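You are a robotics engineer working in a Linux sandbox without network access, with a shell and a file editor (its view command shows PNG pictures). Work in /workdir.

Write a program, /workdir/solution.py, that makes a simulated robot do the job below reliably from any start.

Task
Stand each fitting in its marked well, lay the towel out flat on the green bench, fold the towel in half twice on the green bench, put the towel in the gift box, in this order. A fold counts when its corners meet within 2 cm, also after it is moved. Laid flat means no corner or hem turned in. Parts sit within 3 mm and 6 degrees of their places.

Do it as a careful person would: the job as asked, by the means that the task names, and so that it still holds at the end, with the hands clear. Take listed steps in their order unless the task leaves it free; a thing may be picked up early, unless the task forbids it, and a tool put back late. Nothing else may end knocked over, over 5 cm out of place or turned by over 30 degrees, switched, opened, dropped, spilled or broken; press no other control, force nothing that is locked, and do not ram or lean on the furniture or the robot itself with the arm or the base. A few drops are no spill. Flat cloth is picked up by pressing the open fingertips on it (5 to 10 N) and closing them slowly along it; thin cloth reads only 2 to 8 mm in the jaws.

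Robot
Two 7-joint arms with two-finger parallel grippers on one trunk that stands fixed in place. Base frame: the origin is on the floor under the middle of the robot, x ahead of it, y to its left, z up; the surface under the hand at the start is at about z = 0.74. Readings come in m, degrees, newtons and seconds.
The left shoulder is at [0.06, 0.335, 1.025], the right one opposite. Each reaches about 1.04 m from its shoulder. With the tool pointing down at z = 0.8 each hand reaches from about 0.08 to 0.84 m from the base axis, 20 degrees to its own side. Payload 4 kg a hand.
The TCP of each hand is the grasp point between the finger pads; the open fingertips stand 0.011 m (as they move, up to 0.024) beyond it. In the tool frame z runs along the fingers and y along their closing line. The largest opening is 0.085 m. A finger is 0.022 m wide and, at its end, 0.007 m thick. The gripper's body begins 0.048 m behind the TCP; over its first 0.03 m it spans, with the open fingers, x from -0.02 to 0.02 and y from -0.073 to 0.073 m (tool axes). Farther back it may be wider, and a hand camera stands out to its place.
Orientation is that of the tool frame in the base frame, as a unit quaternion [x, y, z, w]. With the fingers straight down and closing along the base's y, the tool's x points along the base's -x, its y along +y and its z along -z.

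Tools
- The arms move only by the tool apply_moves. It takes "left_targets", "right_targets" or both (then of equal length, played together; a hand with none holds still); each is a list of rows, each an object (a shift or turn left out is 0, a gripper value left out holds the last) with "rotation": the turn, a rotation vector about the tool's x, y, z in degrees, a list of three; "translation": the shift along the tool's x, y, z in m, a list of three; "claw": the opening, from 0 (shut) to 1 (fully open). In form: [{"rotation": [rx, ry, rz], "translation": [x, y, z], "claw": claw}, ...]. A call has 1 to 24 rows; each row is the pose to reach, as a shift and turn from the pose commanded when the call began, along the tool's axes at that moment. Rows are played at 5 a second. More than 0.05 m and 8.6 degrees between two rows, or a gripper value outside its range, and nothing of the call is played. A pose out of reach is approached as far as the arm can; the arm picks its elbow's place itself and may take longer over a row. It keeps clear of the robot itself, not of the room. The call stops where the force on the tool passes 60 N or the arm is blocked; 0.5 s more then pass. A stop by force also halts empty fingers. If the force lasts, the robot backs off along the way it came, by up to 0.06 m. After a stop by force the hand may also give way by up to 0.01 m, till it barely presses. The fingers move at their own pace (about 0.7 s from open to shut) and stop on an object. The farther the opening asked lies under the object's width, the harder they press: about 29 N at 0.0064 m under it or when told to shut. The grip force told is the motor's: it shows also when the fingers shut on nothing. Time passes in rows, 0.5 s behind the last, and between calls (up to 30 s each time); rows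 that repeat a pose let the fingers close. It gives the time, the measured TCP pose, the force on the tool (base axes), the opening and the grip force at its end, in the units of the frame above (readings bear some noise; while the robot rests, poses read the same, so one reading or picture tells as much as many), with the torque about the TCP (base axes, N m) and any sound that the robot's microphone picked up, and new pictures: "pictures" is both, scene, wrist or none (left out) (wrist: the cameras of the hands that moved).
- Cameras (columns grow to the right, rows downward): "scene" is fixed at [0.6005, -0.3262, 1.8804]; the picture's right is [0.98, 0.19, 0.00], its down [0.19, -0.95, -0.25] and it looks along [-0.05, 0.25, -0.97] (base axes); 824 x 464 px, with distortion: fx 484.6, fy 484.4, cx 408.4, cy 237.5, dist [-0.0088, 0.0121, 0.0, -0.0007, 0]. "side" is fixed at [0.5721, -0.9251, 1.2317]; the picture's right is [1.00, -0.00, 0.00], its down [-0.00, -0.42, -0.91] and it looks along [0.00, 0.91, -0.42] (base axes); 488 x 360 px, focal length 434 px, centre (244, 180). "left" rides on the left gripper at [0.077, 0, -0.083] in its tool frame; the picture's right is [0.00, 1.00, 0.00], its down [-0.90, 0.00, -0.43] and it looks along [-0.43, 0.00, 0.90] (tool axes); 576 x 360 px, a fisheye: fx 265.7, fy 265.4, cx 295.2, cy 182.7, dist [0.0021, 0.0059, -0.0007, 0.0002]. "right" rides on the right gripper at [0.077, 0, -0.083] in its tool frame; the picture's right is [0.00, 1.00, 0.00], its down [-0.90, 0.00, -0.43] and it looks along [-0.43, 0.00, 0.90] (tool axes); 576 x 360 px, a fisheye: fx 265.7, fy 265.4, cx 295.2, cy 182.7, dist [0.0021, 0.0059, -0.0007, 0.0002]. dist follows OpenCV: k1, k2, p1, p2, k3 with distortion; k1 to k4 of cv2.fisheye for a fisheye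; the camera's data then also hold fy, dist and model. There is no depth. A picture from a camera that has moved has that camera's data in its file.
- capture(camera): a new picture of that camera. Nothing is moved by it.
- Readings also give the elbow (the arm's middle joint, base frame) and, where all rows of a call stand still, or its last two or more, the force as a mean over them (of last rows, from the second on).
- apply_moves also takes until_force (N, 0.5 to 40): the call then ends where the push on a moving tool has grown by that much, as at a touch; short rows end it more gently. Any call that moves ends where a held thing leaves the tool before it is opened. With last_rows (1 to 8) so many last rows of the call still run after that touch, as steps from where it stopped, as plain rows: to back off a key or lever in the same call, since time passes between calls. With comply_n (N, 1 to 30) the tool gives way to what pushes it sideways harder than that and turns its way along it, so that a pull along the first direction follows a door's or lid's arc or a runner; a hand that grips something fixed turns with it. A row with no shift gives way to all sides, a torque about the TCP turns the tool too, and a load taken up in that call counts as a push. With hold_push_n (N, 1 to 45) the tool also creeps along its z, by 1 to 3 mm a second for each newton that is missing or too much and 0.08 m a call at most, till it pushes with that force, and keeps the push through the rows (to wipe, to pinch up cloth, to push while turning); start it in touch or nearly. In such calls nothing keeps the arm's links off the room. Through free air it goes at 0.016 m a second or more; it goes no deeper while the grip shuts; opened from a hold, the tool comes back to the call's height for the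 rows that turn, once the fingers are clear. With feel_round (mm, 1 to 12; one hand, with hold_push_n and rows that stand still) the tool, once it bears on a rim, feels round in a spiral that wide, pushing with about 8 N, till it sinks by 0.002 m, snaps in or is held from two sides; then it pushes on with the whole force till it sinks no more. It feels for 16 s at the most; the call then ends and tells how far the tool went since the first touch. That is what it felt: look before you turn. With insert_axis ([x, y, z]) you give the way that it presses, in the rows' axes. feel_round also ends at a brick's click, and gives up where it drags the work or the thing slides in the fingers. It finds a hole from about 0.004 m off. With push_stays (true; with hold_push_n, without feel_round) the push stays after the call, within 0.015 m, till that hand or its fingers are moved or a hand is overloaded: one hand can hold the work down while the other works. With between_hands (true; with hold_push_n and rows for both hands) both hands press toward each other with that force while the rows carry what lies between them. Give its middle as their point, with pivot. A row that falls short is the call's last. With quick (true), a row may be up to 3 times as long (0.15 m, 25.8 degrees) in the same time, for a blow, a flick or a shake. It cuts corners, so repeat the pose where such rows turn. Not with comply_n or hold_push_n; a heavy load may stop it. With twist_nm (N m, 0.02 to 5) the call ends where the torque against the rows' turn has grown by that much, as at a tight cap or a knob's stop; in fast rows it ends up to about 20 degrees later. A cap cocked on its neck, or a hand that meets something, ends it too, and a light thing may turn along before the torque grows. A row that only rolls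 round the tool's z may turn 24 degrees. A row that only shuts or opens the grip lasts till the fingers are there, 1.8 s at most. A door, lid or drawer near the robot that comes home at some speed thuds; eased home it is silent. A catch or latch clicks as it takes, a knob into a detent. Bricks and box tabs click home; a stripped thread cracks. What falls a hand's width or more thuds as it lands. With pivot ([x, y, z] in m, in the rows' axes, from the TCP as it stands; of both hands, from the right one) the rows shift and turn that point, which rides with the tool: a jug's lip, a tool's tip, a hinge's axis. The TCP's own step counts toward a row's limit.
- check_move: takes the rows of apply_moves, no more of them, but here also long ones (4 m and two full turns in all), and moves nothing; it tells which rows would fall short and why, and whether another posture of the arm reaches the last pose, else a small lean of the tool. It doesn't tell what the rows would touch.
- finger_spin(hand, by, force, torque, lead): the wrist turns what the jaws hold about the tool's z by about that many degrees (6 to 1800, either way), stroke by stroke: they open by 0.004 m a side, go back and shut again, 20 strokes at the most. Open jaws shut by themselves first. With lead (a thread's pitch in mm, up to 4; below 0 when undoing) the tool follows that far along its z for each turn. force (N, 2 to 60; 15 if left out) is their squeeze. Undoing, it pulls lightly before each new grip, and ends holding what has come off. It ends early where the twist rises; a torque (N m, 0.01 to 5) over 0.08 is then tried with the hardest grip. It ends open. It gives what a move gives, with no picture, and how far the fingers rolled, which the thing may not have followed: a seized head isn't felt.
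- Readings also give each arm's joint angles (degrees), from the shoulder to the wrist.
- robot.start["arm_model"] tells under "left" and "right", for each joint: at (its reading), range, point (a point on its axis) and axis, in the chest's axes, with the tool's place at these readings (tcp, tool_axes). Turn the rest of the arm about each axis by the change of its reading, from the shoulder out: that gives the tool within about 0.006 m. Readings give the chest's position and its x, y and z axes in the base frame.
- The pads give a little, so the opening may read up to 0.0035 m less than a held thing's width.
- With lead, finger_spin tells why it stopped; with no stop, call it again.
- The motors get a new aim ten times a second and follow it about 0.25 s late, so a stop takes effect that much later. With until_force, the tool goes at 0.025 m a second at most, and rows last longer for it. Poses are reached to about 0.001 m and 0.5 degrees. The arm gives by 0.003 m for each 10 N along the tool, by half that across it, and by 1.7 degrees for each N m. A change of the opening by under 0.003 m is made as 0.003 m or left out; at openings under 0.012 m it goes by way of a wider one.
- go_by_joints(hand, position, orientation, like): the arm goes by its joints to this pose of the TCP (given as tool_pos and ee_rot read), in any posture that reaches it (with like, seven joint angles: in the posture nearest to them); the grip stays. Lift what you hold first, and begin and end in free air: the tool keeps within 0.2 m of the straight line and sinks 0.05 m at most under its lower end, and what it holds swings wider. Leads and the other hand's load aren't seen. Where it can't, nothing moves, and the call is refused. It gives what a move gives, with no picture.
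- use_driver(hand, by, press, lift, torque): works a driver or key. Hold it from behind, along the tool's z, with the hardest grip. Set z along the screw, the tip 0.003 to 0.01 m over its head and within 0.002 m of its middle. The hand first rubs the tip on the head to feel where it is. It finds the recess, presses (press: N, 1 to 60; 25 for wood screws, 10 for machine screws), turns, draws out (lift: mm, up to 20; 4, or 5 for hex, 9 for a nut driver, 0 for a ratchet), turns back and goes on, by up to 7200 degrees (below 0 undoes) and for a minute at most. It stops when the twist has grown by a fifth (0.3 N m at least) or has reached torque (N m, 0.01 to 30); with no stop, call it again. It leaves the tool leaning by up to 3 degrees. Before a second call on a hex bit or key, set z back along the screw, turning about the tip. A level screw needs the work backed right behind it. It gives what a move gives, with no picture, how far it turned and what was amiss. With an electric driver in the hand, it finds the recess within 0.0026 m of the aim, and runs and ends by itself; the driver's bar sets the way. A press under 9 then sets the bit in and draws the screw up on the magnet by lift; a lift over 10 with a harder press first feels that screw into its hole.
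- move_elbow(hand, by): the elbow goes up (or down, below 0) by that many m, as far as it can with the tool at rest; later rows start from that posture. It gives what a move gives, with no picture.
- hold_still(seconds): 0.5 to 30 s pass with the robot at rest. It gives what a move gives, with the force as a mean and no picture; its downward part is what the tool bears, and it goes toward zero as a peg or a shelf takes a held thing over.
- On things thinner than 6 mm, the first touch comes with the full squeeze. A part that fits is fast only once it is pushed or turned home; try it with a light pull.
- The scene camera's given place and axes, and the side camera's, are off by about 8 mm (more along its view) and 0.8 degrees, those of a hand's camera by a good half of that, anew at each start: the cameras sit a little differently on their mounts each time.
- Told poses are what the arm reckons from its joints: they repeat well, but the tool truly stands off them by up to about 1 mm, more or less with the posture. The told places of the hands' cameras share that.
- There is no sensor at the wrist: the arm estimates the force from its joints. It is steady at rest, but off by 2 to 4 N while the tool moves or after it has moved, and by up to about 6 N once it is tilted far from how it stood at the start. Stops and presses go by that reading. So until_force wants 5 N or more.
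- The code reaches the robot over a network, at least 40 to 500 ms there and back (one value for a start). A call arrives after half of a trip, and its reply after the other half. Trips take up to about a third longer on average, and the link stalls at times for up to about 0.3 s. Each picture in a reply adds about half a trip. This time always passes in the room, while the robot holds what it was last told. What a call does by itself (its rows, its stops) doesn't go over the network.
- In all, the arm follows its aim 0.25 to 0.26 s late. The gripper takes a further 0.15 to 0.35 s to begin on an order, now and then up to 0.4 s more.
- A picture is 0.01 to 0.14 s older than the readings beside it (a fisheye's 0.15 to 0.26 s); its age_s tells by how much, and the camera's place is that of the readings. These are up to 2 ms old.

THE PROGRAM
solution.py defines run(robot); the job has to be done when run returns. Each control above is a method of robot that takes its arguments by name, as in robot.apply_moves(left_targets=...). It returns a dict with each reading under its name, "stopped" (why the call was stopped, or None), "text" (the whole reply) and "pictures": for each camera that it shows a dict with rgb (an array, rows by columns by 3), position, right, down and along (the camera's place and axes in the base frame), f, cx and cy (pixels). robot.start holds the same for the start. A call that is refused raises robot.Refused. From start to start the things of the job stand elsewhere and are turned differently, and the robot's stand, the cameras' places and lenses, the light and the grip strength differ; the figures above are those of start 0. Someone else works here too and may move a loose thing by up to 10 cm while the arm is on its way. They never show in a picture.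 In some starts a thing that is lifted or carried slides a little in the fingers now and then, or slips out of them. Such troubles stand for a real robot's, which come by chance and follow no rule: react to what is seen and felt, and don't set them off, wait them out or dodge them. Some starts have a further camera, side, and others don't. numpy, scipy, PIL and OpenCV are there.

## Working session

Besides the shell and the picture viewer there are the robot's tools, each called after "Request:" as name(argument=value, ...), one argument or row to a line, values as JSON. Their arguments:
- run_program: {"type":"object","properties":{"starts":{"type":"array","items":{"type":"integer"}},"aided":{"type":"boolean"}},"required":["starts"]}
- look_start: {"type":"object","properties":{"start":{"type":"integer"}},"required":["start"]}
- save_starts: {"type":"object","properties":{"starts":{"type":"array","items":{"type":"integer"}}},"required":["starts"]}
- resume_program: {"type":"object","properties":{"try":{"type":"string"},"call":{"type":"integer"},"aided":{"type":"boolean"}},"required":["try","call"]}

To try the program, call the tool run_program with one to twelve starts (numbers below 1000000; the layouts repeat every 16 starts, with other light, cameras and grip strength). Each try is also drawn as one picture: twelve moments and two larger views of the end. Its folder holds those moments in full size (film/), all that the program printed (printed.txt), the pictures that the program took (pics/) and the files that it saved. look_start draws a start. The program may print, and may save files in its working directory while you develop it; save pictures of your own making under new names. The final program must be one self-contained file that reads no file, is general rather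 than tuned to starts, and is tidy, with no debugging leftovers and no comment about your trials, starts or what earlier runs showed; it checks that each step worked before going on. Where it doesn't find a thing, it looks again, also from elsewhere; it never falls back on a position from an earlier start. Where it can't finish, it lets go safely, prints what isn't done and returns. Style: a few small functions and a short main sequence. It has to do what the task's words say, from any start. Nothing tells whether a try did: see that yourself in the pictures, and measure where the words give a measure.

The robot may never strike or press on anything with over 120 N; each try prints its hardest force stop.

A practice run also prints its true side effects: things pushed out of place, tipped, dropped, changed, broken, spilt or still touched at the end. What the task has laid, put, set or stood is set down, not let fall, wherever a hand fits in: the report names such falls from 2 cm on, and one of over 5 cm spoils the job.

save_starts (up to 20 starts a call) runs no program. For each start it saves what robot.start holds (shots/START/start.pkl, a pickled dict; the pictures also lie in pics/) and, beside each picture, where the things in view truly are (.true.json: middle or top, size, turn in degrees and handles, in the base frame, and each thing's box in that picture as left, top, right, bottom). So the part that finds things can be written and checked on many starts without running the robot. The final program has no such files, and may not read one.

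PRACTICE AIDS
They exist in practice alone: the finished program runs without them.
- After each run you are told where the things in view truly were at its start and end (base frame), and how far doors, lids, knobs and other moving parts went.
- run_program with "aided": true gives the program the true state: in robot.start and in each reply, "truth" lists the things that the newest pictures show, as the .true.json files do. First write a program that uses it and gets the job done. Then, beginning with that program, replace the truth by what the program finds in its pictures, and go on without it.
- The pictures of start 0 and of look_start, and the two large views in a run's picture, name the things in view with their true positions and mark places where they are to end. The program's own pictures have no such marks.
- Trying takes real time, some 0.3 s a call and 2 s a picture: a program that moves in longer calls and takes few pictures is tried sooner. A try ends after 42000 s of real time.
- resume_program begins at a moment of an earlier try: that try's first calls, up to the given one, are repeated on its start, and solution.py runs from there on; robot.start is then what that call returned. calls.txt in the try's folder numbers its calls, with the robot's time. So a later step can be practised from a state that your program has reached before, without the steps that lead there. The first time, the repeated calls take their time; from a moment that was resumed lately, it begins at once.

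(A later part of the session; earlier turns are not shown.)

```bash
cd /workdir; ls; ls dev; wc -l dev/*.py; cat dev/p1_core.py
```

```text
__pycache__
dev
pics
runs
shots
solution.py
start0
base0.py
base1.py
e1.py
e2.py
e3.py
e4.py
kin.py
mk.sh
mont.py
off.py
p1_core.py
p2_box.py
p3_fit.py
shim.py
vis0.py
   62 dev/base0.py
  115 dev/base1.py
   20 dev/e1.py
   23 dev/e2.py
   21 dev/e3.py
   12 dev/e4.py
   24 dev/kin.py
   11 dev/mont.py
   20 dev/off.py
  339 dev/p1_core.py
  125 dev/p2_box.py
  180 dev/p3_fit.py
   40 dev/shim.py
   25 dev/vis0.py
 1017 total
"""Pack the gift box: fittings into their wells, then the towel laid flat, folded twice and put in.

A pose is an array (x, y, z, heading, tilt, roll): the TCP, the direction of the hand's camera side,
the lean of the fingers toward that side, and their lean along the closing line (m and degrees).
"""
import cv2
import numpy as np
from scipy import ndimage
from scipy.optimize import least_squares
from scipy.spatial.transform import Rotation

HANDS = ("left", "right")
OPEN = 0.085
FINGERTIP = 0.023
CAMERA = np.array([0.077, 0.0, -0.083])
BENCH_Z = 0.74


class Failed(Exception):
    """A step can't be finished."""


# ---------------------------------------------------------------- geometry

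def norm(v):
    return np.linalg.norm(v, axis=-1)


def unit(v):
    return np.asarray(v, float) / norm(v)


def along(degrees):
    return np.stack([np.cos(np.radians(degrees)), np.sin(np.radians(degrees))], -1)


def bearing(v):
    return np.degrees(np.arctan2(v[1], v[0]))


def wrap(degrees, period=360):
    return (degrees + period / 2) % period - period / 2


def axes_of(pose):
    turn = Rotation.from_euler("ZYX", [pose[3], -pose[4], pose[5]], degrees=True)
    return turn.as_matrix() * [1, -1, -1]


def pose_at(xy, z, heading=0.0, tilt=0.0, roll=0.0, point=(0, 0, FINGERTIP)):
    """The pose that brings a point of the tool, by default the fingertips, to a place."""
    pose = np.array([xy[0], xy[1], z, heading, tilt, roll], float)
    pose[:3] -= axes_of(pose) @ point
    return pose


def shifted(pose, xy=(0, 0), z=0.0):
    return pose + np.array([xy[0], xy[1], z, 0, 0, 0])


def fill_in(tracks, step, turn=8.0):
    """Even steps through the poses of one or two hands (hand, pose, 6), without the first pose."""
    parts = []
    for a, b in zip(tracks.swapaxes(0, 1), tracks.swapaxes(0, 1)[1:]):
        count = max(norm((b - a)[:, :3]).max() / step, np.abs(b - a)[:, 3:].sum(1).max() / turn, 1)
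        parts.extend(np.linspace(a, b, int(np.ceil(count)) + 1)[1:])
    return np.array(parts).swapaxes(0, 1)


# ---------------------------------------------------------------- arms

class Arm:
    """Kinematics of one arm, to foresee its joint limits and its distance from the walls."""

    def __init__(self, start, hand):
        model, chest = start["arm_model"][hand], np.array(start["chest position"])
        self.side = 1 if hand == "left" else -1
        self.at, self.limits = np.radians(model["at"]), np.radians(model["range"])
        self.points, self.axes = np.array(model["point"]) + chest, np.array(model["axis"])
        self.tcp, self.tool = np.array(model["tcp"]) + chest, np.array(model["tool_axes"]).T
        self.walls = np.array([9.0, 9.0])

    def azimuth(self, xy):
        return bearing(np.asarray(xy)[:2] - self.points[1, :2])

    def forward(self, q):
        turn, shift, points, axes = np.eye(3), np.zeros(3), [], []
        own_turns = Rotation.from_rotvec(self.axes * (q - self.at)[:, None]).as_matrix()
        for point, axis, own in zip(self.points, self.axes, own_turns):
            points.append(turn @ point + shift)
            axes.append(turn @ axis)
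            turn, shift = turn @ own, shift + turn @ (point - own @ point)
        return turn @ self.tcp + shift, turn @ self.tool, np.array(points), np.array(axes)

    def solve(self, q, pose, elbow=None):
        """Joints for a pose by the least motion from q, or with the elbow's swivel given."""
        goal = axes_of(pose)
        for _ in range(30):
            tcp, tool, points, axes = self.forward(q)
            miss = np.r_[pose[:3] - tcp, Rotation.from_matrix(goal @ tool.T).as_rotvec()]
            jacobian = np.vstack([np.cross(axes, tcp - points).T, axes.T])
            if elbow is not None:
                miss = np.r_[miss, 0.2 * (elbow - q[2])]
                jacobian = np.vstack([jacobian, 0.2 * np.eye(7)[2]])
            if norm(miss) < 0.002:
                return q
            step = jacobian.T @ np.linalg.solve(jacobian @ jacobian.T + 1e-4 * np.eye(len(miss)), miss)
            q = q + step * min(1, 0.4 / np.abs(step).max())
        return None

    def posture(self, pose):
        """Joints for a pose with the elbow up and a little inward."""
        azimuth = self.azimuth(pose)
        seed = np.radians([-self.side * azimuth, 30, 0, 90, 0, 60, self.side * (azimuth - pose[3])])
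        return self.solve(seed, pose, elbow=0.1 + 0.1 * self.side)

    def slack(self, q):
        """The room left to joint limits and walls, in m (a degree counts as 4 mm)."""
        if q is None:
            return -1.0
        tcp, tool, points, _ = self.forward(q)
        joints = min((q - self.limits[:, 0]).min(), (self.limits[:, 1] - q).min(), q[3] - 0.25)
        hand = tcp + np.array([CAMERA, (0, 0.035, -0.06), (0, -0.035, -0.06)]) @ tool.T
        links = (self.walls - points[3:, :2]).min() - 0.06
        return min(np.degrees(joints) * 0.004, links, (self.walls - hand[:, :2]).min() - 0.045)

    def rehearse(self, poses, q=None):
        """The least slack on the way through some poses, and the joints at the end."""
        q = self.posture(poses[0]) if q is None else q
        least = self.slack(q)
        for pose in fill_in(np.array([[poses[0], *poses]]), 0.06, 15)[0]:
            if q is None or least < -0.05:
                return min(least, -0.05), None
            q = self.solve(q, pose)
            least = min(least, self.slack(q))
        return least, q

    def first_fit(self, ways, enough=0.02):
        """The first of some lists of poses that leaves enough slack, else the one that leaves most."""
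        tried = []
        for way in ways:
            tried.append((self.rehearse(way)[0], way))
            if tried[-1][0] >= enough:
                break
        return max(tried, key=lambda entry: entry[0])


class Rig:
    """The robot, moved by poses in the base frame."""

    def __init__(self, robot):
        self.robot, self.reply = robot, robot.start
        self.arms = {hand: Arm(robot.start, hand) for hand in HANDS}
        self.heading = {"left": -180.0, "right": 180.0}
        self.camera_fix = {hand: np.zeros(6) for hand in HANDS}

    def pose(self, hand):
        turn = Rotation.from_quat(self.reply[hand + "_ee_rot"]).as_matrix() * [1, -1, -1]
        heading, tilt, roll = Rotation.from_matrix(turn).as_euler("ZYX", degrees=True)
        self.heading[hand] += wrap(heading - self.heading[hand])
        return np.r_[self.reply[hand + "_tool_pos"], self.heading[hand], -tilt, roll]

    def tip(self, hand):
        pose = self.pose(hand)
        return pose[:3] + axes_of(pose)[:, 2] * FINGERTIP

    def width(self, hand):
        return self.reply[hand + "_width"]

    def joints(self, hand):
        return np.radians(self.reply[hand + "_joint angles"])

    def move(self, ways, grip=None, step=0.04, rest=0, **options):
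        """Takes each hand through its poses, with one opening or one per row; tells why it stopped."""
        origins = {hand: self.pose(hand) for hand in ways}
        tracks = fill_in(np.array([np.vstack([origins[hand], ways[hand]]) for hand in ways]), step)
        tracks = np.concatenate([tracks] + [tracks[:, -1:]] * rest, 1)
        for first in range(0, tracks.shape[1], 24):
            targets = {}
            for hand, track in zip(ways, tracks):
                origin = track[first - 1] if first else origins[hand]
                rows = [self.row(origin, pose) for pose in track[first:first + 24]]
                if grip is not None:
                    openings = np.atleast_1d(grip)
                    for index, row in enumerate(rows, first):
                        row["claw"] = float(openings[min(index, len(openings) - 1)] / OPEN)
                targets[hand + "_targets"] = rows
                self.heading[hand] = track[first + len(rows) // 2, 3]
            self.reply = self.robot.apply_moves(**targets, **options)
            if self.reply["stopped"]:
                break
        return self.reply["stopped"]

    @staticmethod
    def row(origin, pose):
        back = axes_of(origin).T
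        return {"translation": (back @ (pose - origin)[:3]).tolist(),
                "rotation": Rotation.from_matrix(back @ axes_of(pose)).as_rotvec(degrees=True).tolist()}

    def stay(self, hands, grip=None, rows=1, **options):
        return self.move({hand: self.pose(hand) for hand in hands}, grip, rest=rows - 1, **options)

    def lift(self, hands, by, grip=None, step=0.03):
        return self.move({hand: shifted(self.pose(hand), z=by) for hand in hands}, grip, step)

    def travel(self, hand, goal, then=(), grip=None):
        """Takes an empty hand to a pose, arriving in a posture that suits the poses that follow."""
        arm, here = self.arms[hand], self.pose(hand)
        slack, q = arm.rehearse([here, goal], self.joints(hand))
        if slack > 0.005:
            self.move({hand: goal}, grip)
            if abs(q[2]) < 0.6 and arm.rehearse([goal, *then], q)[0] > 0.015:
                return
            stations = [goal]
        else:
            if grip is not None and abs(grip - self.width(hand)) > 0.004:
                self.stay([hand], grip)
            stations = fill_in(np.array([[here, goal]]), 0.25, 70)[0]
        for pose in stations:
            q = arm.posture(pose)
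            if arm.slack(q) > 0:
                self.set_posture(hand, pose, q)
        if norm(self.pose(hand)[:3] - goal[:3]) > 0.004:
            self.move({hand: goal})

    def set_posture(self, hand, pose, q):
        try:
            self.reply = self.robot.go_by_joints(
                hand=hand, position=pose[:3].tolist(), like=np.degrees(q).tolist(),
                orientation=Rotation.from_matrix(axes_of(pose)).as_quat().tolist())
            self.heading[hand] = pose[3]
        except self.robot.Refused:
            self.move({hand: pose})

    def park(self, hand):
        goal = pose_at((0.45, 0.33 if hand == "left" else -0.36), 1.03, 0, 20)
        if norm(self.pose(hand) - goal) > 2 or norm(self.pose(hand)[:3] - goal[:3]) > 0.02:
            self.travel(hand, goal, grip=OPEN)

    def look(self, hand):
        """A picture from a hand's camera, once the hand has come to rest."""
        self.stay([hand], pictures="wrist")
        return View(hand, self.reply["pictures"][hand], self.pose(hand), self.camera_fix[hand])

    def look_at(self, hand, xy, distance, turn=0.0, tilts=(25, 15, 35, 5, 45, -5, 55, -15)):
        """Brings a hand's camera to face a place on the bench and takes a picture."""
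        arm = self.arms[hand]
        focus = CAMERA + distance * np.array([-0.37, 0, 0.93])
        ways = ([pose_at(xy, BENCH_Z, arm.azimuth(xy) + turn + extra, tilt, point=focus)]
                for extra in (0, -35, 35) for tilt in tilts)
        self.travel(hand, arm.first_fit(ways)[1][0], grip=OPEN)
        return self.look(hand)


# ---------------------------------------------------------------- pictures

class View:
    """A picture from a hand's fisheye camera, with a correction of the camera's told place."""

    def __init__(self, hand, picture, pose, fix):
        self.hand, self.picture, self.pose, self.rgb = hand, picture, pose, picture["rgb"]
        told = np.array([picture["right"], picture["down"], picture["along"]]).T
        self.position = picture["position"] + told @ fix[:3]
        self.axes = told @ Rotation.from_rotvec(fix[3:]).as_matrix()
        self.focal = np.array([picture["f"], picture["fy"]])
        self.centre = np.array([picture["cx"], picture["cy"]])
        self.angles = np.linspace(0, 2, 400)
        self.radii = self.angles * np.polyval([*picture["dist"][::-1], 1], self.angles ** 2)

    def corrected(self, fix):
        return View(self.hand, self.picture, self.pose, fix)

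    def pixels(self, xy, z):
        seen = (np.concatenate([xy, np.full_like(xy[..., :1], z)], -1) - self.position) @ self.axes
        off = norm(seen[..., :2]) + 1e-9
        radius = np.interp(np.arctan2(off, seen[..., 2]), self.angles, self.radii)
        return seen[..., :2] * (radius / off)[..., None] * self.focal + self.centre

    def ground(self, pixels, z):
        flat = (pixels - self.centre) / self.focal
        off = norm(flat)[..., None] + 1e-9
        angle = np.interp(off, self.radii, self.angles)
        rays = np.concatenate([flat / off * np.sin(angle), np.cos(angle)], -1) @ self.axes.T
        return self.position[:2] + rays[..., :2] * (z - self.position[2]) / rays[..., 2:]

    def colours(self, xy, z):
        where = self.pixels(xy, z).astype(np.float32)
        return cv2.remap(self.rgb.astype(np.float32), where[..., 0], where[..., 1], cv2.INTER_LINEAR)

    def tints(self, xy, z):
        """Greenness, warmth and brightness at some places, as log ratios to those of the bench."""
        picture = tints_of(self.rgb[::4, ::4]).reshape(3, -1)
        plain = picture[:, (picture[2] > 3.5) & (picture[1] < 0.6)]
        greenest = plain[0] > np.percentile(plain[0], 92) - 0.04
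        return tints_of(self.colours(xy, z)) - np.median(plain[:, greenest], axis=1)[:, None, None]

    def sees(self, xy, z):
        """Which places are in the picture and not behind the open fingers."""
        off = self.pixels(xy, z) - self.centre
        size = np.array(self.rgb.shape[1::-1])
        inside = (np.abs(off + self.centre - size / 2) < size / 2 - 3).all(-1) & (norm(off / self.focal) < 1.02)
        tool = axes_of(self.pose)
        eye = (self.position - self.pose[:3]) @ tool
        rays = (np.concatenate([xy, np.full_like(xy[..., :1], z)], -1) - self.position) @ tool
        front = eye + rays * ((eye[0] - 0.013) / np.maximum(-rays[..., :1], 1e-6))
        side, depth = np.abs(front[..., 1]), front[..., 2]
        hidden = (depth < 0.017) & (side > 0.027) & (side < 0.07 - np.minimum(depth, 0)) | (depth < -0.042)
        return inside & ~hidden


class Grid:
    """A raster of places seen from above: rows run along x, columns along y."""

    def __init__(self, low, high, cell):
        self.low, self.cell = np.array(low, float), cell
        self.xy = np.stack(np.meshgrid(*[np.arange(a, b, cell) for a, b in zip(low, high)], indexing="ij"), -1)

    def place(self, index):
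        return self.low + np.asarray(index) * self.cell


def largest(mask):
    labels, count = ndimage.label(mask)
    return labels == 1 + np.argmax(np.bincount(labels.ravel())[1:]) if count else mask


def tints_of(rgb):
    red, green, blue = np.moveaxis(np.log(cv2.GaussianBlur(rgb.astype(np.float32), (0, 0), 0.8) + 8), -1, 0)
    return np.array([green - 0.7 * red - 0.3 * blue, red - blue, green])


def edge_ring(view, centre, radius, z, signal, inward, outward):
    """Pixels where a signal falls most steeply on rays that cross a circle."""
    rays, steps = along(np.arange(0, 360, 7.5)), np.arange(radius - inward, radius + outward, 0.0002)
    places = centre + rays[:, None] * steps[None, :, None]
    slope = ndimage.gaussian_filter1d(signal(view.colours(places, z)), 3.5, axis=1, order=1)
    steepest = slope.argmin(1)
    found = places[np.arange(len(rays)), steepest][(steepest > 2) & (steepest < len(steps) - 3)]
    return view.pixels(found, z)
```

```bash
cd /workdir; cat dev/p2_box.py; cat dev/p3_fit.py
```

```text
# ---------------------------------------------------------------- bench and box

WELL_X = np.array([-0.093, -0.033, 0.027, 0.085])
WELL_Y = -0.094
WELL_RADII = np.array([0.0198, 0.0228, 0.0183, 0.0183])
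WELL_KINDS = ("plug", "strainer", "hook", "hook")
FLOOR_Z, INSERT_Z, RIM_Z = BENCH_Z + 0.004, BENCH_Z + 0.014, BENCH_Z + 0.035
BOX_HALF = np.array([0.125, 0.131])
COMPARTMENT = np.array([0.0, 0.0375])


def on_box(box, xy):
    """Places given in the frame of a box (x, y, yaw), in the base frame."""
    return box[:2] + np.asarray(xy) @ along(np.array([box[2], box[2] + 90]))


def in_box(box, xy, margin=0.0):
    own = (xy - box[:2]) @ along(np.array([box[2], box[2] + 90])).T
    return (np.abs(own) < BOX_HALF + margin).all(-1)


def wells_of(box):
    return on_box(box, np.c_[WELL_X, np.full(4, WELL_Y)])


def find_bench(views):
    """The low and high corner of the green top."""
    grid = Grid((0.05, -0.7), (1.15, 0.8), 0.004)
    seen = np.array([view.sees(grid.xy, BENCH_Z) for view in views])
    green = np.array([view.tints(grid.xy, BENCH_Z)[0] > -0.05 for view in views])
    top = largest(ndimage.binary_opening((green & seen).sum(0) > seen.sum(0) * 0.5, iterations=2))
    if top.sum() * grid.cell ** 2 < 0.2:
        raise Failed("the green bench isn't in sight")
    spans = []
    for other in (1, 0):
        across = seen.any(0) & (top.sum(1 - other, keepdims=True) * grid.cell > 0.2)
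        spans.append(np.flatnonzero(top.sum(other) > 0.4 * across.sum(other) + 5)[[0, -1]])
    return grid.place(np.transpose(spans))


def box_pattern(cell):
    """How the box looks from above: a light floor beside a dark insert with wells and labels."""
    x, y = np.moveaxis(Grid((-0.118, -0.124), (0.119, 0.125), cell).xy, -1, 0)
    pattern = (y > -0.059).astype(np.float32)
    for well_x, radius in zip(WELL_X, WELL_RADII):
        pattern[np.hypot(x - well_x, y - WELL_Y) < radius - 0.001] = 0.8
        pattern[(np.abs(x - well_x - radius - 0.007) < 0.004) & (np.abs(y - WELL_Y) < 0.02)] = 0.4
    return pattern - cv2.GaussianBlur(pattern, (0, 0), 8)


def find_box(view, near, within=0.13):
    """The box (x, y, yaw) near a guess of it, or None."""
    own = Grid(-BOX_HALF - within, BOX_HALF + within, 0.002)
    pattern, best = box_pattern(own.cell), (0.45, None)
    for yaw in near[2] + np.arange(-18, 19, 3):
        frame = np.r_[near[:2], yaw]
        places = on_box(frame, own.xy)
        light = np.log(view.colours(places, INSERT_Z)[..., 0] + 10)
        seen = view.sees(places, INSERT_Z).astype(np.float32)
        level = cv2.GaussianBlur(light * seen, (0, 0), 8) / (cv2.GaussianBlur(seen, (0, 0), 8) + 1e-3)
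        detail = (light - level) * seen
        energy = cv2.matchTemplate(detail ** 2, np.ones_like(pattern), cv2.TM_CCORR)
        match = cv2.matchTemplate(detail, pattern, cv2.TM_CCORR) / np.sqrt((energy + 30) * (pattern ** 2).sum())
        if match.max() > best[0]:
            corner = own.place(np.unravel_index(match.argmax(), match.shape))
            best = match.max(), np.r_[on_box(frame, corner + (0.118, 0.124)), yaw]
    global SCORE; SCORE = best[0]
    return best[1]


def well_rim(view, centre, index):
    """Pixels round the light floor that shows in a well."""
    pixels = edge_ring(view, centre, WELL_RADII[index], FLOOR_Z + 0.005, lambda rgb: rgb[..., 0], 0.008, 0.005)
    return pixels[view.sees(view.ground(pixels, INSERT_Z), INSERT_Z)]


def rim_misfit(view, pixels, centre, index):
    return np.maximum(*[norm(view.ground(pixels, z) - centre) for z in (FLOOR_Z, INSERT_Z)]) - WELL_RADII[index]


def calibrate(rig, box):
    """Corrects both hand cameras by looking at the wells from several sides; gives the box."""
    sightings = []
    for hand, turns in (("left", (45, -45)), ("right", (-80, 0, 80))):
        for turn in turns:
            view = rig.look_at(hand, wells_of(box).mean(0), 0.22, turn)
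            seen = find_box(view, box, 0.03)
            if seen is not None:
                sightings.append((view, [well_rim(view, c, i) for i, c in enumerate(wells_of(seen))]))
        if hand == "left":
            rig.park(hand)

    def misfit(guess):
        parts = [guess[:12] * 0.05]
        for view, rims in sightings:
            view = view.corrected(guess[:12].reshape(2, 6)[HANDS.index(view.hand)])
            parts += [rim_misfit(view, rims[i], c, i) for i, c in enumerate(wells_of(guess[12:]))]
        return np.concatenate(parts)

    fit = least_squares(misfit, np.r_[np.zeros(12), box], loss="soft_l1", f_scale=0.0003, x_scale="jac")
    if len(sightings) < 5 or np.percentile(np.abs(fit.fun), 85) > 0.001:
        return None
    rig.camera_fix = dict(zip(HANDS, fit.x[:12].reshape(2, 6)))
    return fit.x[12:]


def survey(rig):
    """Finds the bench and the box and calibrates the cameras."""
    rig.move({"left": pose_at((0.5, 0.22), 1.05, 0, 25), "right": pose_at((0.5, -0.18), 1.05, 0, 25)}, OPEN)
    views = [rig.look(hand) for hand in HANDS]
    bench = find_bench(views)
    for arm in rig.arms.values():
        arm.walls = bench[1]
    for share in ((0.25, 0.25), (0.3, 0.45), (0.6, 0.3), (0.25, 0.25)):
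        spot = bench[0] + share * (bench[1] - bench[0])
        views.append(rig.look_at("right", spot, 0.4))
        box = find_box(views[-1], np.r_[spot, 0], 0.2)
        if box is not None:
            rig.park("right")
            box = calibrate(rig, box)
        if box is not None:
            return find_bench([v.corrected(rig.camera_fix[v.hand]) for v in views]), box
    raise Failed("the gift box isn't found")


# ---------------------------------------------------------------- fittings

FOOT_RADIUS = {"plug": 0.019, "strainer": 0.022, "hook": 0.0175}
FOOT_HEIGHT = {"plug": 0.012, "strainer": 0.010, "hook": 0.005}
GRIP_HEIGHT = {"plug": 0.028, "strainer": 0.029, "hook": 0.032}
PAD = (0, 0, 0.017)
CARRY = 0.046


def find_fittings(view, bench, box):
    """The kind and rough place of each fitting that stands loose on the bench."""
    grid, z = Grid(bench[0] + 0.012, bench[1] - 0.012, 0.0015), BENCH_Z + 0.012
    greenness, warmth, light = view.tints(grid.xy, z)
    unseen = ndimage.binary_dilation(~view.sees(grid.xy, z), iterations=2)
    blocked = in_box(box, grid.xy, 0.003) | ndimage.binary_dilation(warmth > 0.6, iterations=4)
    blocked |= in_box(box, view.position[:2] + (grid.xy - view.position[:2])
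                      * (view.position[2] - RIM_Z) / (view.position[2] - z), 0.003)
    teal = (greenness > 0.12) & (warmth < -0.2)
    odd = ((greenness < -0.06) | teal | (light < -1.0)) & ~blocked
    odd = ndimage.binary_fill_holes(ndimage.binary_closing(odd, iterations=2))
    labels, count = ndimage.label(ndimage.binary_opening(odd, iterations=4))
    found = []
    for blob in (labels == label for label in range(1, count + 1)):
        if 0.0004 < blob.sum() * grid.cell ** 2 < 0.004 and not unseen[blob].any():
            if teal[blob].mean() > 0.08:
                found.append(("hook", (grid.xy[blob].mean(0) + grid.xy[blob & teal].mean(0)) / 2))
            else:
                found.append(("plug" if (light[blob] < -0.6).mean() > 0.45 else "strainer", grid.xy[blob].mean(0)))
    return found


def centre_of(view, kind, guess):
    """The exact middle of a fitting's round foot in a picture from above, or None."""
    z, radius = BENCH_Z + FOOT_HEIGHT[kind], FOOT_RADIUS[kind]

    def unlike_bench(rgb):
        shade = np.log(rgb + 8) - np.log(rgb[:, -8:].mean(1, keepdims=True) + 8)
        return np.tanh(2 * np.abs(shade.mean(-1)) + 6 * norm(shade - shade.mean(-1, keepdims=True)))

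    for span in (0.009, 0.005, 0.003):
        edge = view.ground(edge_ring(view, guess, radius, z, unlike_bench, span, span + 0.002), z)
        if len(edge) < 20:
            return None
        fit = least_squares(lambda c: norm(edge - c[:2]) - c[2], np.r_[guess, radius], loss="cauchy", f_scale=0.0005)
        guess = fit.x[:2]
    global FIT; FIT = (fit.x[2], np.median(np.abs(fit.fun)))
    return guess if abs(fit.x[2] - radius) < 0.0015 and np.median(np.abs(fit.fun)) < 0.0007 else None


def holding(kind, xy, foot_z, heading, tilt):
    """The pose in which the pads hold a fitting by its peg."""
    return pose_at(xy, foot_z + GRIP_HEIGHT[kind], heading, tilt, point=PAD)


def plan_carry(rig, kind, place, well):
    """A hand and its poses: looking at the fitting, gripping, lifted, before the well, over it, in it."""
    def ways(arm):
        for swing in (0, -30, 30, -60, 60, -90, 90, -120, 120, -150, 150):
            for tilt in (25, 35, 15, 45):
                first, second = arm.azimuth(place), arm.azimuth(well) + swing
                yield [pose_at(place, BENCH_Z + 0.18, first, tilt, point=CAMERA),
                       holding(kind, place, BENCH_Z, first, tilt),
                       holding(kind, place, BENCH_Z + CARRY, first, tilt),
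                       holding(kind, well - 0.05 * along(second), BENCH_Z + CARRY, second, tilt),
                       holding(kind, well, BENCH_Z + CARRY, second, tilt),
                       holding(kind, well, FLOOR_Z, second, tilt)]

    plans = []
    for hand in ("right", "left"):
        plans.append((*rig.arms[hand].first_fit(ways(rig.arms[hand])), hand))
        if plans[-1][0] >= 0.02:
            break
    slack, poses, hand = max(plans, key=lambda plan: plan[0])
    if slack < 0:
        raise Failed(f"the {kind} is out of reach")
    return hand, poses


def pick_fitting(rig, bench, box, kind, place, well):
    """Grips and lifts a fitting, following it if it was moved; gives the hand and its poses, or None."""
    for _ in range(4):
        hand, poses = plan_carry(rig, kind, place, well)
        rig.park(HANDS[hand == "left"])
        rig.travel(hand, poses[0], poses[1:], OPEN)
        view = rig.look(hand)
        near = [xy for name, xy in find_fittings(view, bench, box) if name == kind and norm(xy - place) < 0.15]
        if not near:
            return None
        place = min(near, key=lambda xy: norm(xy - place))
        if norm(place - view.position[:2]) < 0.02:
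            break
    centre = centre_of(view, kind, place)
    if centre is None:
        return None
    poses[1:3] = [holding(kind, centre, BENCH_Z + up, *poses[1][3:5]) for up in (0, CARRY)]
    rig.move({hand: [shifted(poses[1], z=0.03)]}, 0.042, rest=1)
    if not rig.move({hand: poses[1]}, step=0.005, until_force=8):
        rig.move({hand: poses[1]})
        rig.stay([hand], [0.03, 0.02, 0.0], rows=3)
        poses[1] = rig.pose(hand)
        if 0.007 < rig.width(hand) < 0.026 and not rig.move({hand: poses[2]}, step=0.015):
            return hand, poses
    let_go(rig, hand)
    return None


def let_go(rig, hand):
    rig.stay([hand], 0.04)
    rig.lift([hand], 0.06)


def well_centre(view, box, index):
    """The middle of a well in a picture from above, or None."""
    centre = wells_of(box)[index]
    for _ in range(2):
        rim = well_rim(view, centre, index)
        if len(rim) < 20:
            return None
        fit = least_squares(lambda c: rim_misfit(view, rim, c, index), centre, loss="cauchy", f_scale=0.0004)
        centre = fit.x
    return centre if np.median(np.abs(fit.fun)) < 0.0006 else None


def seat_fitting(rig, hand, seated):
    """Lowers a held fitting into its well, feeling for the well if it meets the rim."""
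    rig.move({hand: shifted(seated, z=0.013)}, step=0.015)
    rig.move({hand: shifted(seated, z=0.012)})
    rig.move({hand: shifted(seated, z=-0.002)}, step=0.002, until_force=6)
    if rig.pose(hand)[2] > seated[2] + 0.004:
        down = axes_of(rig.pose(hand)).T @ [0, 0, -1]
        rig.stay([hand], rows=5, hold_push_n=8, feel_round=6, insert_axis=down.tolist())
    return rig.pose(hand)[2] < seated[2] + 0.004 and rig.width(hand) > 0.007


def stand_fitting(rig, bench, box, index, place):
    """Takes the fitting at a place to a well; tells whether it went in."""
    kind, well = WELL_KINDS[index], wells_of(box)[index]
    picked = pick_fitting(rig, bench, box, kind, place, well)
    if picked is None:
        return False
    hand, (_, gripped, lifted, before, over, seated) = picked
    if not rig.move({hand: before}, step=0.03):
        centre = well_centre(rig.look(hand), box, index)
        print("well", None if centre is None else (centre - well) * 1000)
        if centre is not None and not rig.move({hand: shifted(over, centre - well)}, step=0.02):
            if seat_fitting(rig, hand, shifted(seated, centre - well)):
                let_go(rig, hand)
                return True
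    if rig.width(hand) > 0.007:
        here = rig.pose(hand)
        rig.move({hand: [shifted(here, z=lifted[2] - here[2]), lifted, shifted(gripped, z=0.012)]}, step=0.025)
        rig.move({hand: shifted(gripped, z=-0.002)}, step=0.002, until_force=6)
    let_go(rig, hand)
    return False


def search_fittings(rig, bench, box, kind):
    """Looks over the bench, from one place after another, till fittings of a kind are seen."""
    for hand, share in (("right", (0.68, 0.3)), ("left", (0.6, 0.6)), ("right", (0.4, 0.15)), ("left", (0.3, 0.7))):
        rig.park(HANDS[hand == "left"])
        found = find_fittings(rig.look_at(hand, bench[0] + share * (bench[1] - bench[0]), 0.36), bench, box)
        if any(name == kind for name, _ in found):
            return found
    return []


def stand_fittings(rig, bench, box):
    known = []
    for index, kind in enumerate(WELL_KINDS):
        for _ in range(5):
            if not any(name == kind for name, _ in known):
                known = search_fittings(rig, bench, box, kind)
            which = [i for i, (name, _) in enumerate(known) if name == kind]
            if which and stand_fitting(rig, bench, box, index, known.pop(which[0])[1]):
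                break
            known = []
        else:
            raise Failed(f"the {kind} isn't in its well")
```

```bash
cd /workdir; cat dev/shim.py dev/e4.py dev/mk.sh dev/off.py dev/mont.py; cat /tmp/t2.py
```

```text
# ---- development shim
import time, pickle, os, sys, builtins
np.set_printoptions(precision=4, suppress=True, linewidth=200)
LOG = open('log.txt', 'w')
def print(*a): builtins.print(*a, file=LOG, flush=True)
class Spy:
    def __init__(s, robot): s.r = robot; s.start = robot.start; s.Refused = robot.Refused; s.n = 0; s.log = []; s.truth = robot.start.get('truth'); s.lastT = None
    def __getattr__(s, name):
        f = getattr(s.r, name)
        def call(**kw):
            t = time.time(); s.n += 1
            try: L = f(**kw)
            except s.Refused as e: print(s.n, name, 'REFUSED', e); raise
            fr = sys._getframe(1); who = []
            while fr and fr.f_code.co_name != 'run': who.append(fr.f_code.co_name); fr = fr.f_back
            who = [w for w in who if w not in ('move', 'stay')][:2]
            o = []
            for h in HANDS:
                if h + '_targets' in kw or kw.get('hand') == h:
                    a = Rotation.from_matrix(Rotation.from_quat(L[h + '_ee_rot']).as_matrix() * [1, -1, -1]).as_euler('ZYX', degrees=True) * [1, -1, 1]
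                    o.append('%s %.4f %.4f %.4f h%.0f t%.0f r%.0f w%.1f F%.0f,%.0f,%.0f' % (h[0].upper(), *L[h + '_tool_pos'], *a, L[h + '_width'] * 1000, *L[h + '_ft_force']))
            print(s.n, '%.0fs(%.0f)' % (L.get('clock', 0), time.time() - t), '<'.join(who), *o, '!' + L['stopped'][15:75] if L['stopped'] else '', 'PIC' if L.get('pictures') else '')
            if 'feel_round' in kw: print('   ', L['text'].splitlines()[-2:])
            for c, p in (L.get('pictures') or {}).items():
                os.makedirs('v', exist_ok=True); cv2.imwrite('v/%03d_%s.png' % (s.n, c), p['rgb'][..., ::-1])
                import json; json.dump({k: np.array(v).tolist() for k, v in p.items() if k != 'rgb'}, open('v/%03d_%s.json' % (s.n, c), 'w'))
            if L.get('truth'):
                s.truth = L['truth'] + [x for x in s.truth or [] if x['name'] not in [y['name'] for y in L['truth']]]
                for x in L['truth']:
                    if x['name'] == 'towel' and x['own_corners'] != s.lastT: s.lastT = x['own_corners']; print('      T', str(x['own_corners']).replace('0.', '.').replace(', ', ' '), x['lies_open'], x['top_z'])
            s.log.append((s.n, {k: v for k, v in L.items() if k not in ('pictures', 'text')}))
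            return L
        return call
def begin(robot):
    spy = Spy(robot); rig = Rig(spy); return spy, rig
def save_state(rig, name, **kw):
    pickle.dump(dict(arms={h: a.__dict__ for h, a in rig.arms.items()}, fix=rig.camera_fix, heading=dict(rig.heading), call=rig.robot.n, reply={k: v for k, v in rig.reply.items() if k != 'pictures'}, **kw), open(name + '.pkl', 'wb'))
    print('STATE', name, rig.robot.n)
def run(robot):
    spy, rig = begin(robot)
    try:
        bench, box = survey(rig)
        print('bench', bench.ravel(), 'box', box, 'fix', rig.camera_fix)
        stand_fittings(rig, bench, box)
        rig.look_at('right', wells_of(box).mean(0), 0.25)
        for h in HANDS: rig.park(h)
        save_state(rig, 'fit', bench=bench, box=box)
    except Failed as e:
        builtins.print('FAILED', e); print('FAILED', e)
    pickle.dump(spy.log, open('log.pkl', 'wb'))
#!/bin/bash
cd /workdir; cat dev/p[0-9]_*.py dev/shim.py $1 > solution.py; python3 -m py_compile solution.py; date
import json, glob, pickle, sys, os, time
for f in sorted(glob.glob('/workdir/dev/p[0-9]_*.py')): exec(compile(open(f).read(), f, 'exec'))
np.set_printoptions(precision=4, suppress=True, linewidth=200)
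def load(f, fix=np.zeros(6)):
    p = json.load(open(f[:-4] + '.json')); p['rgb'] = cv2.imread(f)[:, :, ::-1].copy(); p['position'] = np.array(p['position'])
    Rc = np.array([p['right'], p['down'], p['along']]).T
    s, c = np.sin(np.radians(25.45)), np.cos(np.radians(25.45))
    M = np.array([[0, 1, 0], [-c, 0, -s], [-s, 0, c]]).T
    R = Rc @ M.T; a = Rotation.from_matrix(R * [1, -1, -1]).as_euler('ZYX', degrees=True)
    return View('left' if 'left' in f else 'right', p, np.r_[p['position'] - R @ CAMERA, a[0], -a[1], a[2]], fix)
def truth(st):
    T = {}
    for c in ('scene', 'left', 'right', 'side'):
        try: ts = json.load(open(f'/workdir/shots/{st%16}/pics/000_{c}.true.json'))['things']
        except FileNotFoundError: continue
        for t in ts:
            k = t['name'] + ('_top' if 'top' in t else ''); p = tuple(t.get('centre', t.get('top'))[:2])
            if p not in T.setdefault(k, []): T[k].append(p)
    return {k: np.array(v) for k, v in T.items()}
def up(img): return np.ascontiguousarray(np.clip(img, 0, 255).astype(np.uint8)[::-1, ::-1, ::-1])
import sys,cv2,numpy as np,os
# usage: mont.py out cols scale files...
out,cols,sc=sys.argv[1],int(sys.argv[2]),float(sys.argv[3])
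ims=[]
for f in sys.argv[4:]:
    i=cv2.imread(f); i=cv2.resize(i,None,fx=sc,fy=sc,interpolation=cv2.INTER_CUBIC if sc>1 else cv2.INTER_AREA)
    cv2.putText(i,os.path.basename(f)[:-4],(3,14),0,0.45,(255,255,255),1); ims.append(i)
h=max(i.shape[0] for i in ims); w=max(i.shape[1] for i in ims)
M=np.zeros((h*((len(ims)+cols-1)//cols),w*cols,3),np.uint8)
for k,i in enumerate(ims): M[k//cols*h:k//cols*h+i.shape[0],k%cols*w:k%cols*w+i.shape[1]]=i
cv2.imwrite(out,M)
exec(open('/workdir/dev/off.py').read())
class R: pass
N={'plug':'bath plug','strainer':'drain strainer','hook':'suction hook'}
for st in (2,5,7,14,1,6):
    r=R(); r.start=pickle.load(open(f'/workdir/shots/{st}/start.pkl','rb')); rig=Rig(r); T=truth(st); box=np.r_[T['gift box'][0],0]
    for a in rig.arms.values(): a.walls=T['green bench_top'][0]+[.3,.465]
    for i,k in enumerate(WELL_KINDS):
        t=time.time(); h,p=plan_carry(rig,k,T[N[k]][i==3 and -1],wells_of(box)[i]); print(st,k,h,p[1][3:5].round(),p[-1][3:5].round(),'%.3f %.1fs'%(rig.arms[h].rehearse(p)[0],time.time()-t))
```

```bash
cd /workdir; sed -i 's/\[i==3 and -1\]/[-1 if i==3 else 0]/' /tmp/t2.py; python3 /tmp/t2.py; ./dev/mk.sh dev/e4.py
```

```text
2 plug right [ 2. 25.] [-107.   25.] 0.030 0.5s
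2 strainer right [22. 25.] [-80.  25.] 0.029 0.2s
2 hook right [34. 15.] [-52.  15.] 0.030 0.2s
2 hook right [ 3. 15.] [-23.  15.] 0.027 0.1s
5 plug right [23. 45.] [-77.  45.] 0.022 0.3s
5 strainer right [-2. 25.] [-80.  25.] 0.029 0.3s
5 hook right [23. 45.] [-52.  45.] 0.022 0.2s
5 hook right [ 5. 15.] [-23.  15.] 0.027 0.1s
7 plug right [39. 15.] [-7. 15.] 0.025 0.1s
7 strainer right [25. 15.] [20. 15.] 0.048 0.0s
7 hook right [33. 25.] [18. 25.] 0.048 0.0s
7 hook right [14. 25.] [16. 25.] 0.086 0.0s
14 plug right [29. 25.] [-53.  25.] 0.038 0.2s
14 strainer right [ 6. 15.] [ 6. 15.] 0.033 0.0s
14 hook right [25. 25.] [ 6. 25.] 0.034 0.0s
14 hook right [20. 25.] [ 5. 25.] 0.075 0.0s
1 plug right [ 8. 35.] [-80.  35.] 0.037 0.3s
1 strainer right [23. 15.] [-52.  15.] 0.023 0.2s
1 hook right [17. 25.] [-53.  25.] 0.036 0.2s
1 hook right [ 1. 15.] [ 6. 15.] 0.032 0.0s
6 plug right [15. 25.] [-52.  25.] 0.038 0.2s
6 strainer right [28. 15.] [ 6. 15.] 0.034 0.1s
6 hook right [27. 25.] [ 6. 25.] 0.034 0.0s
6 hook right [ 3. 25.] [ 5. 25.] 0.074 0.0s
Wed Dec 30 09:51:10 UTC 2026
```

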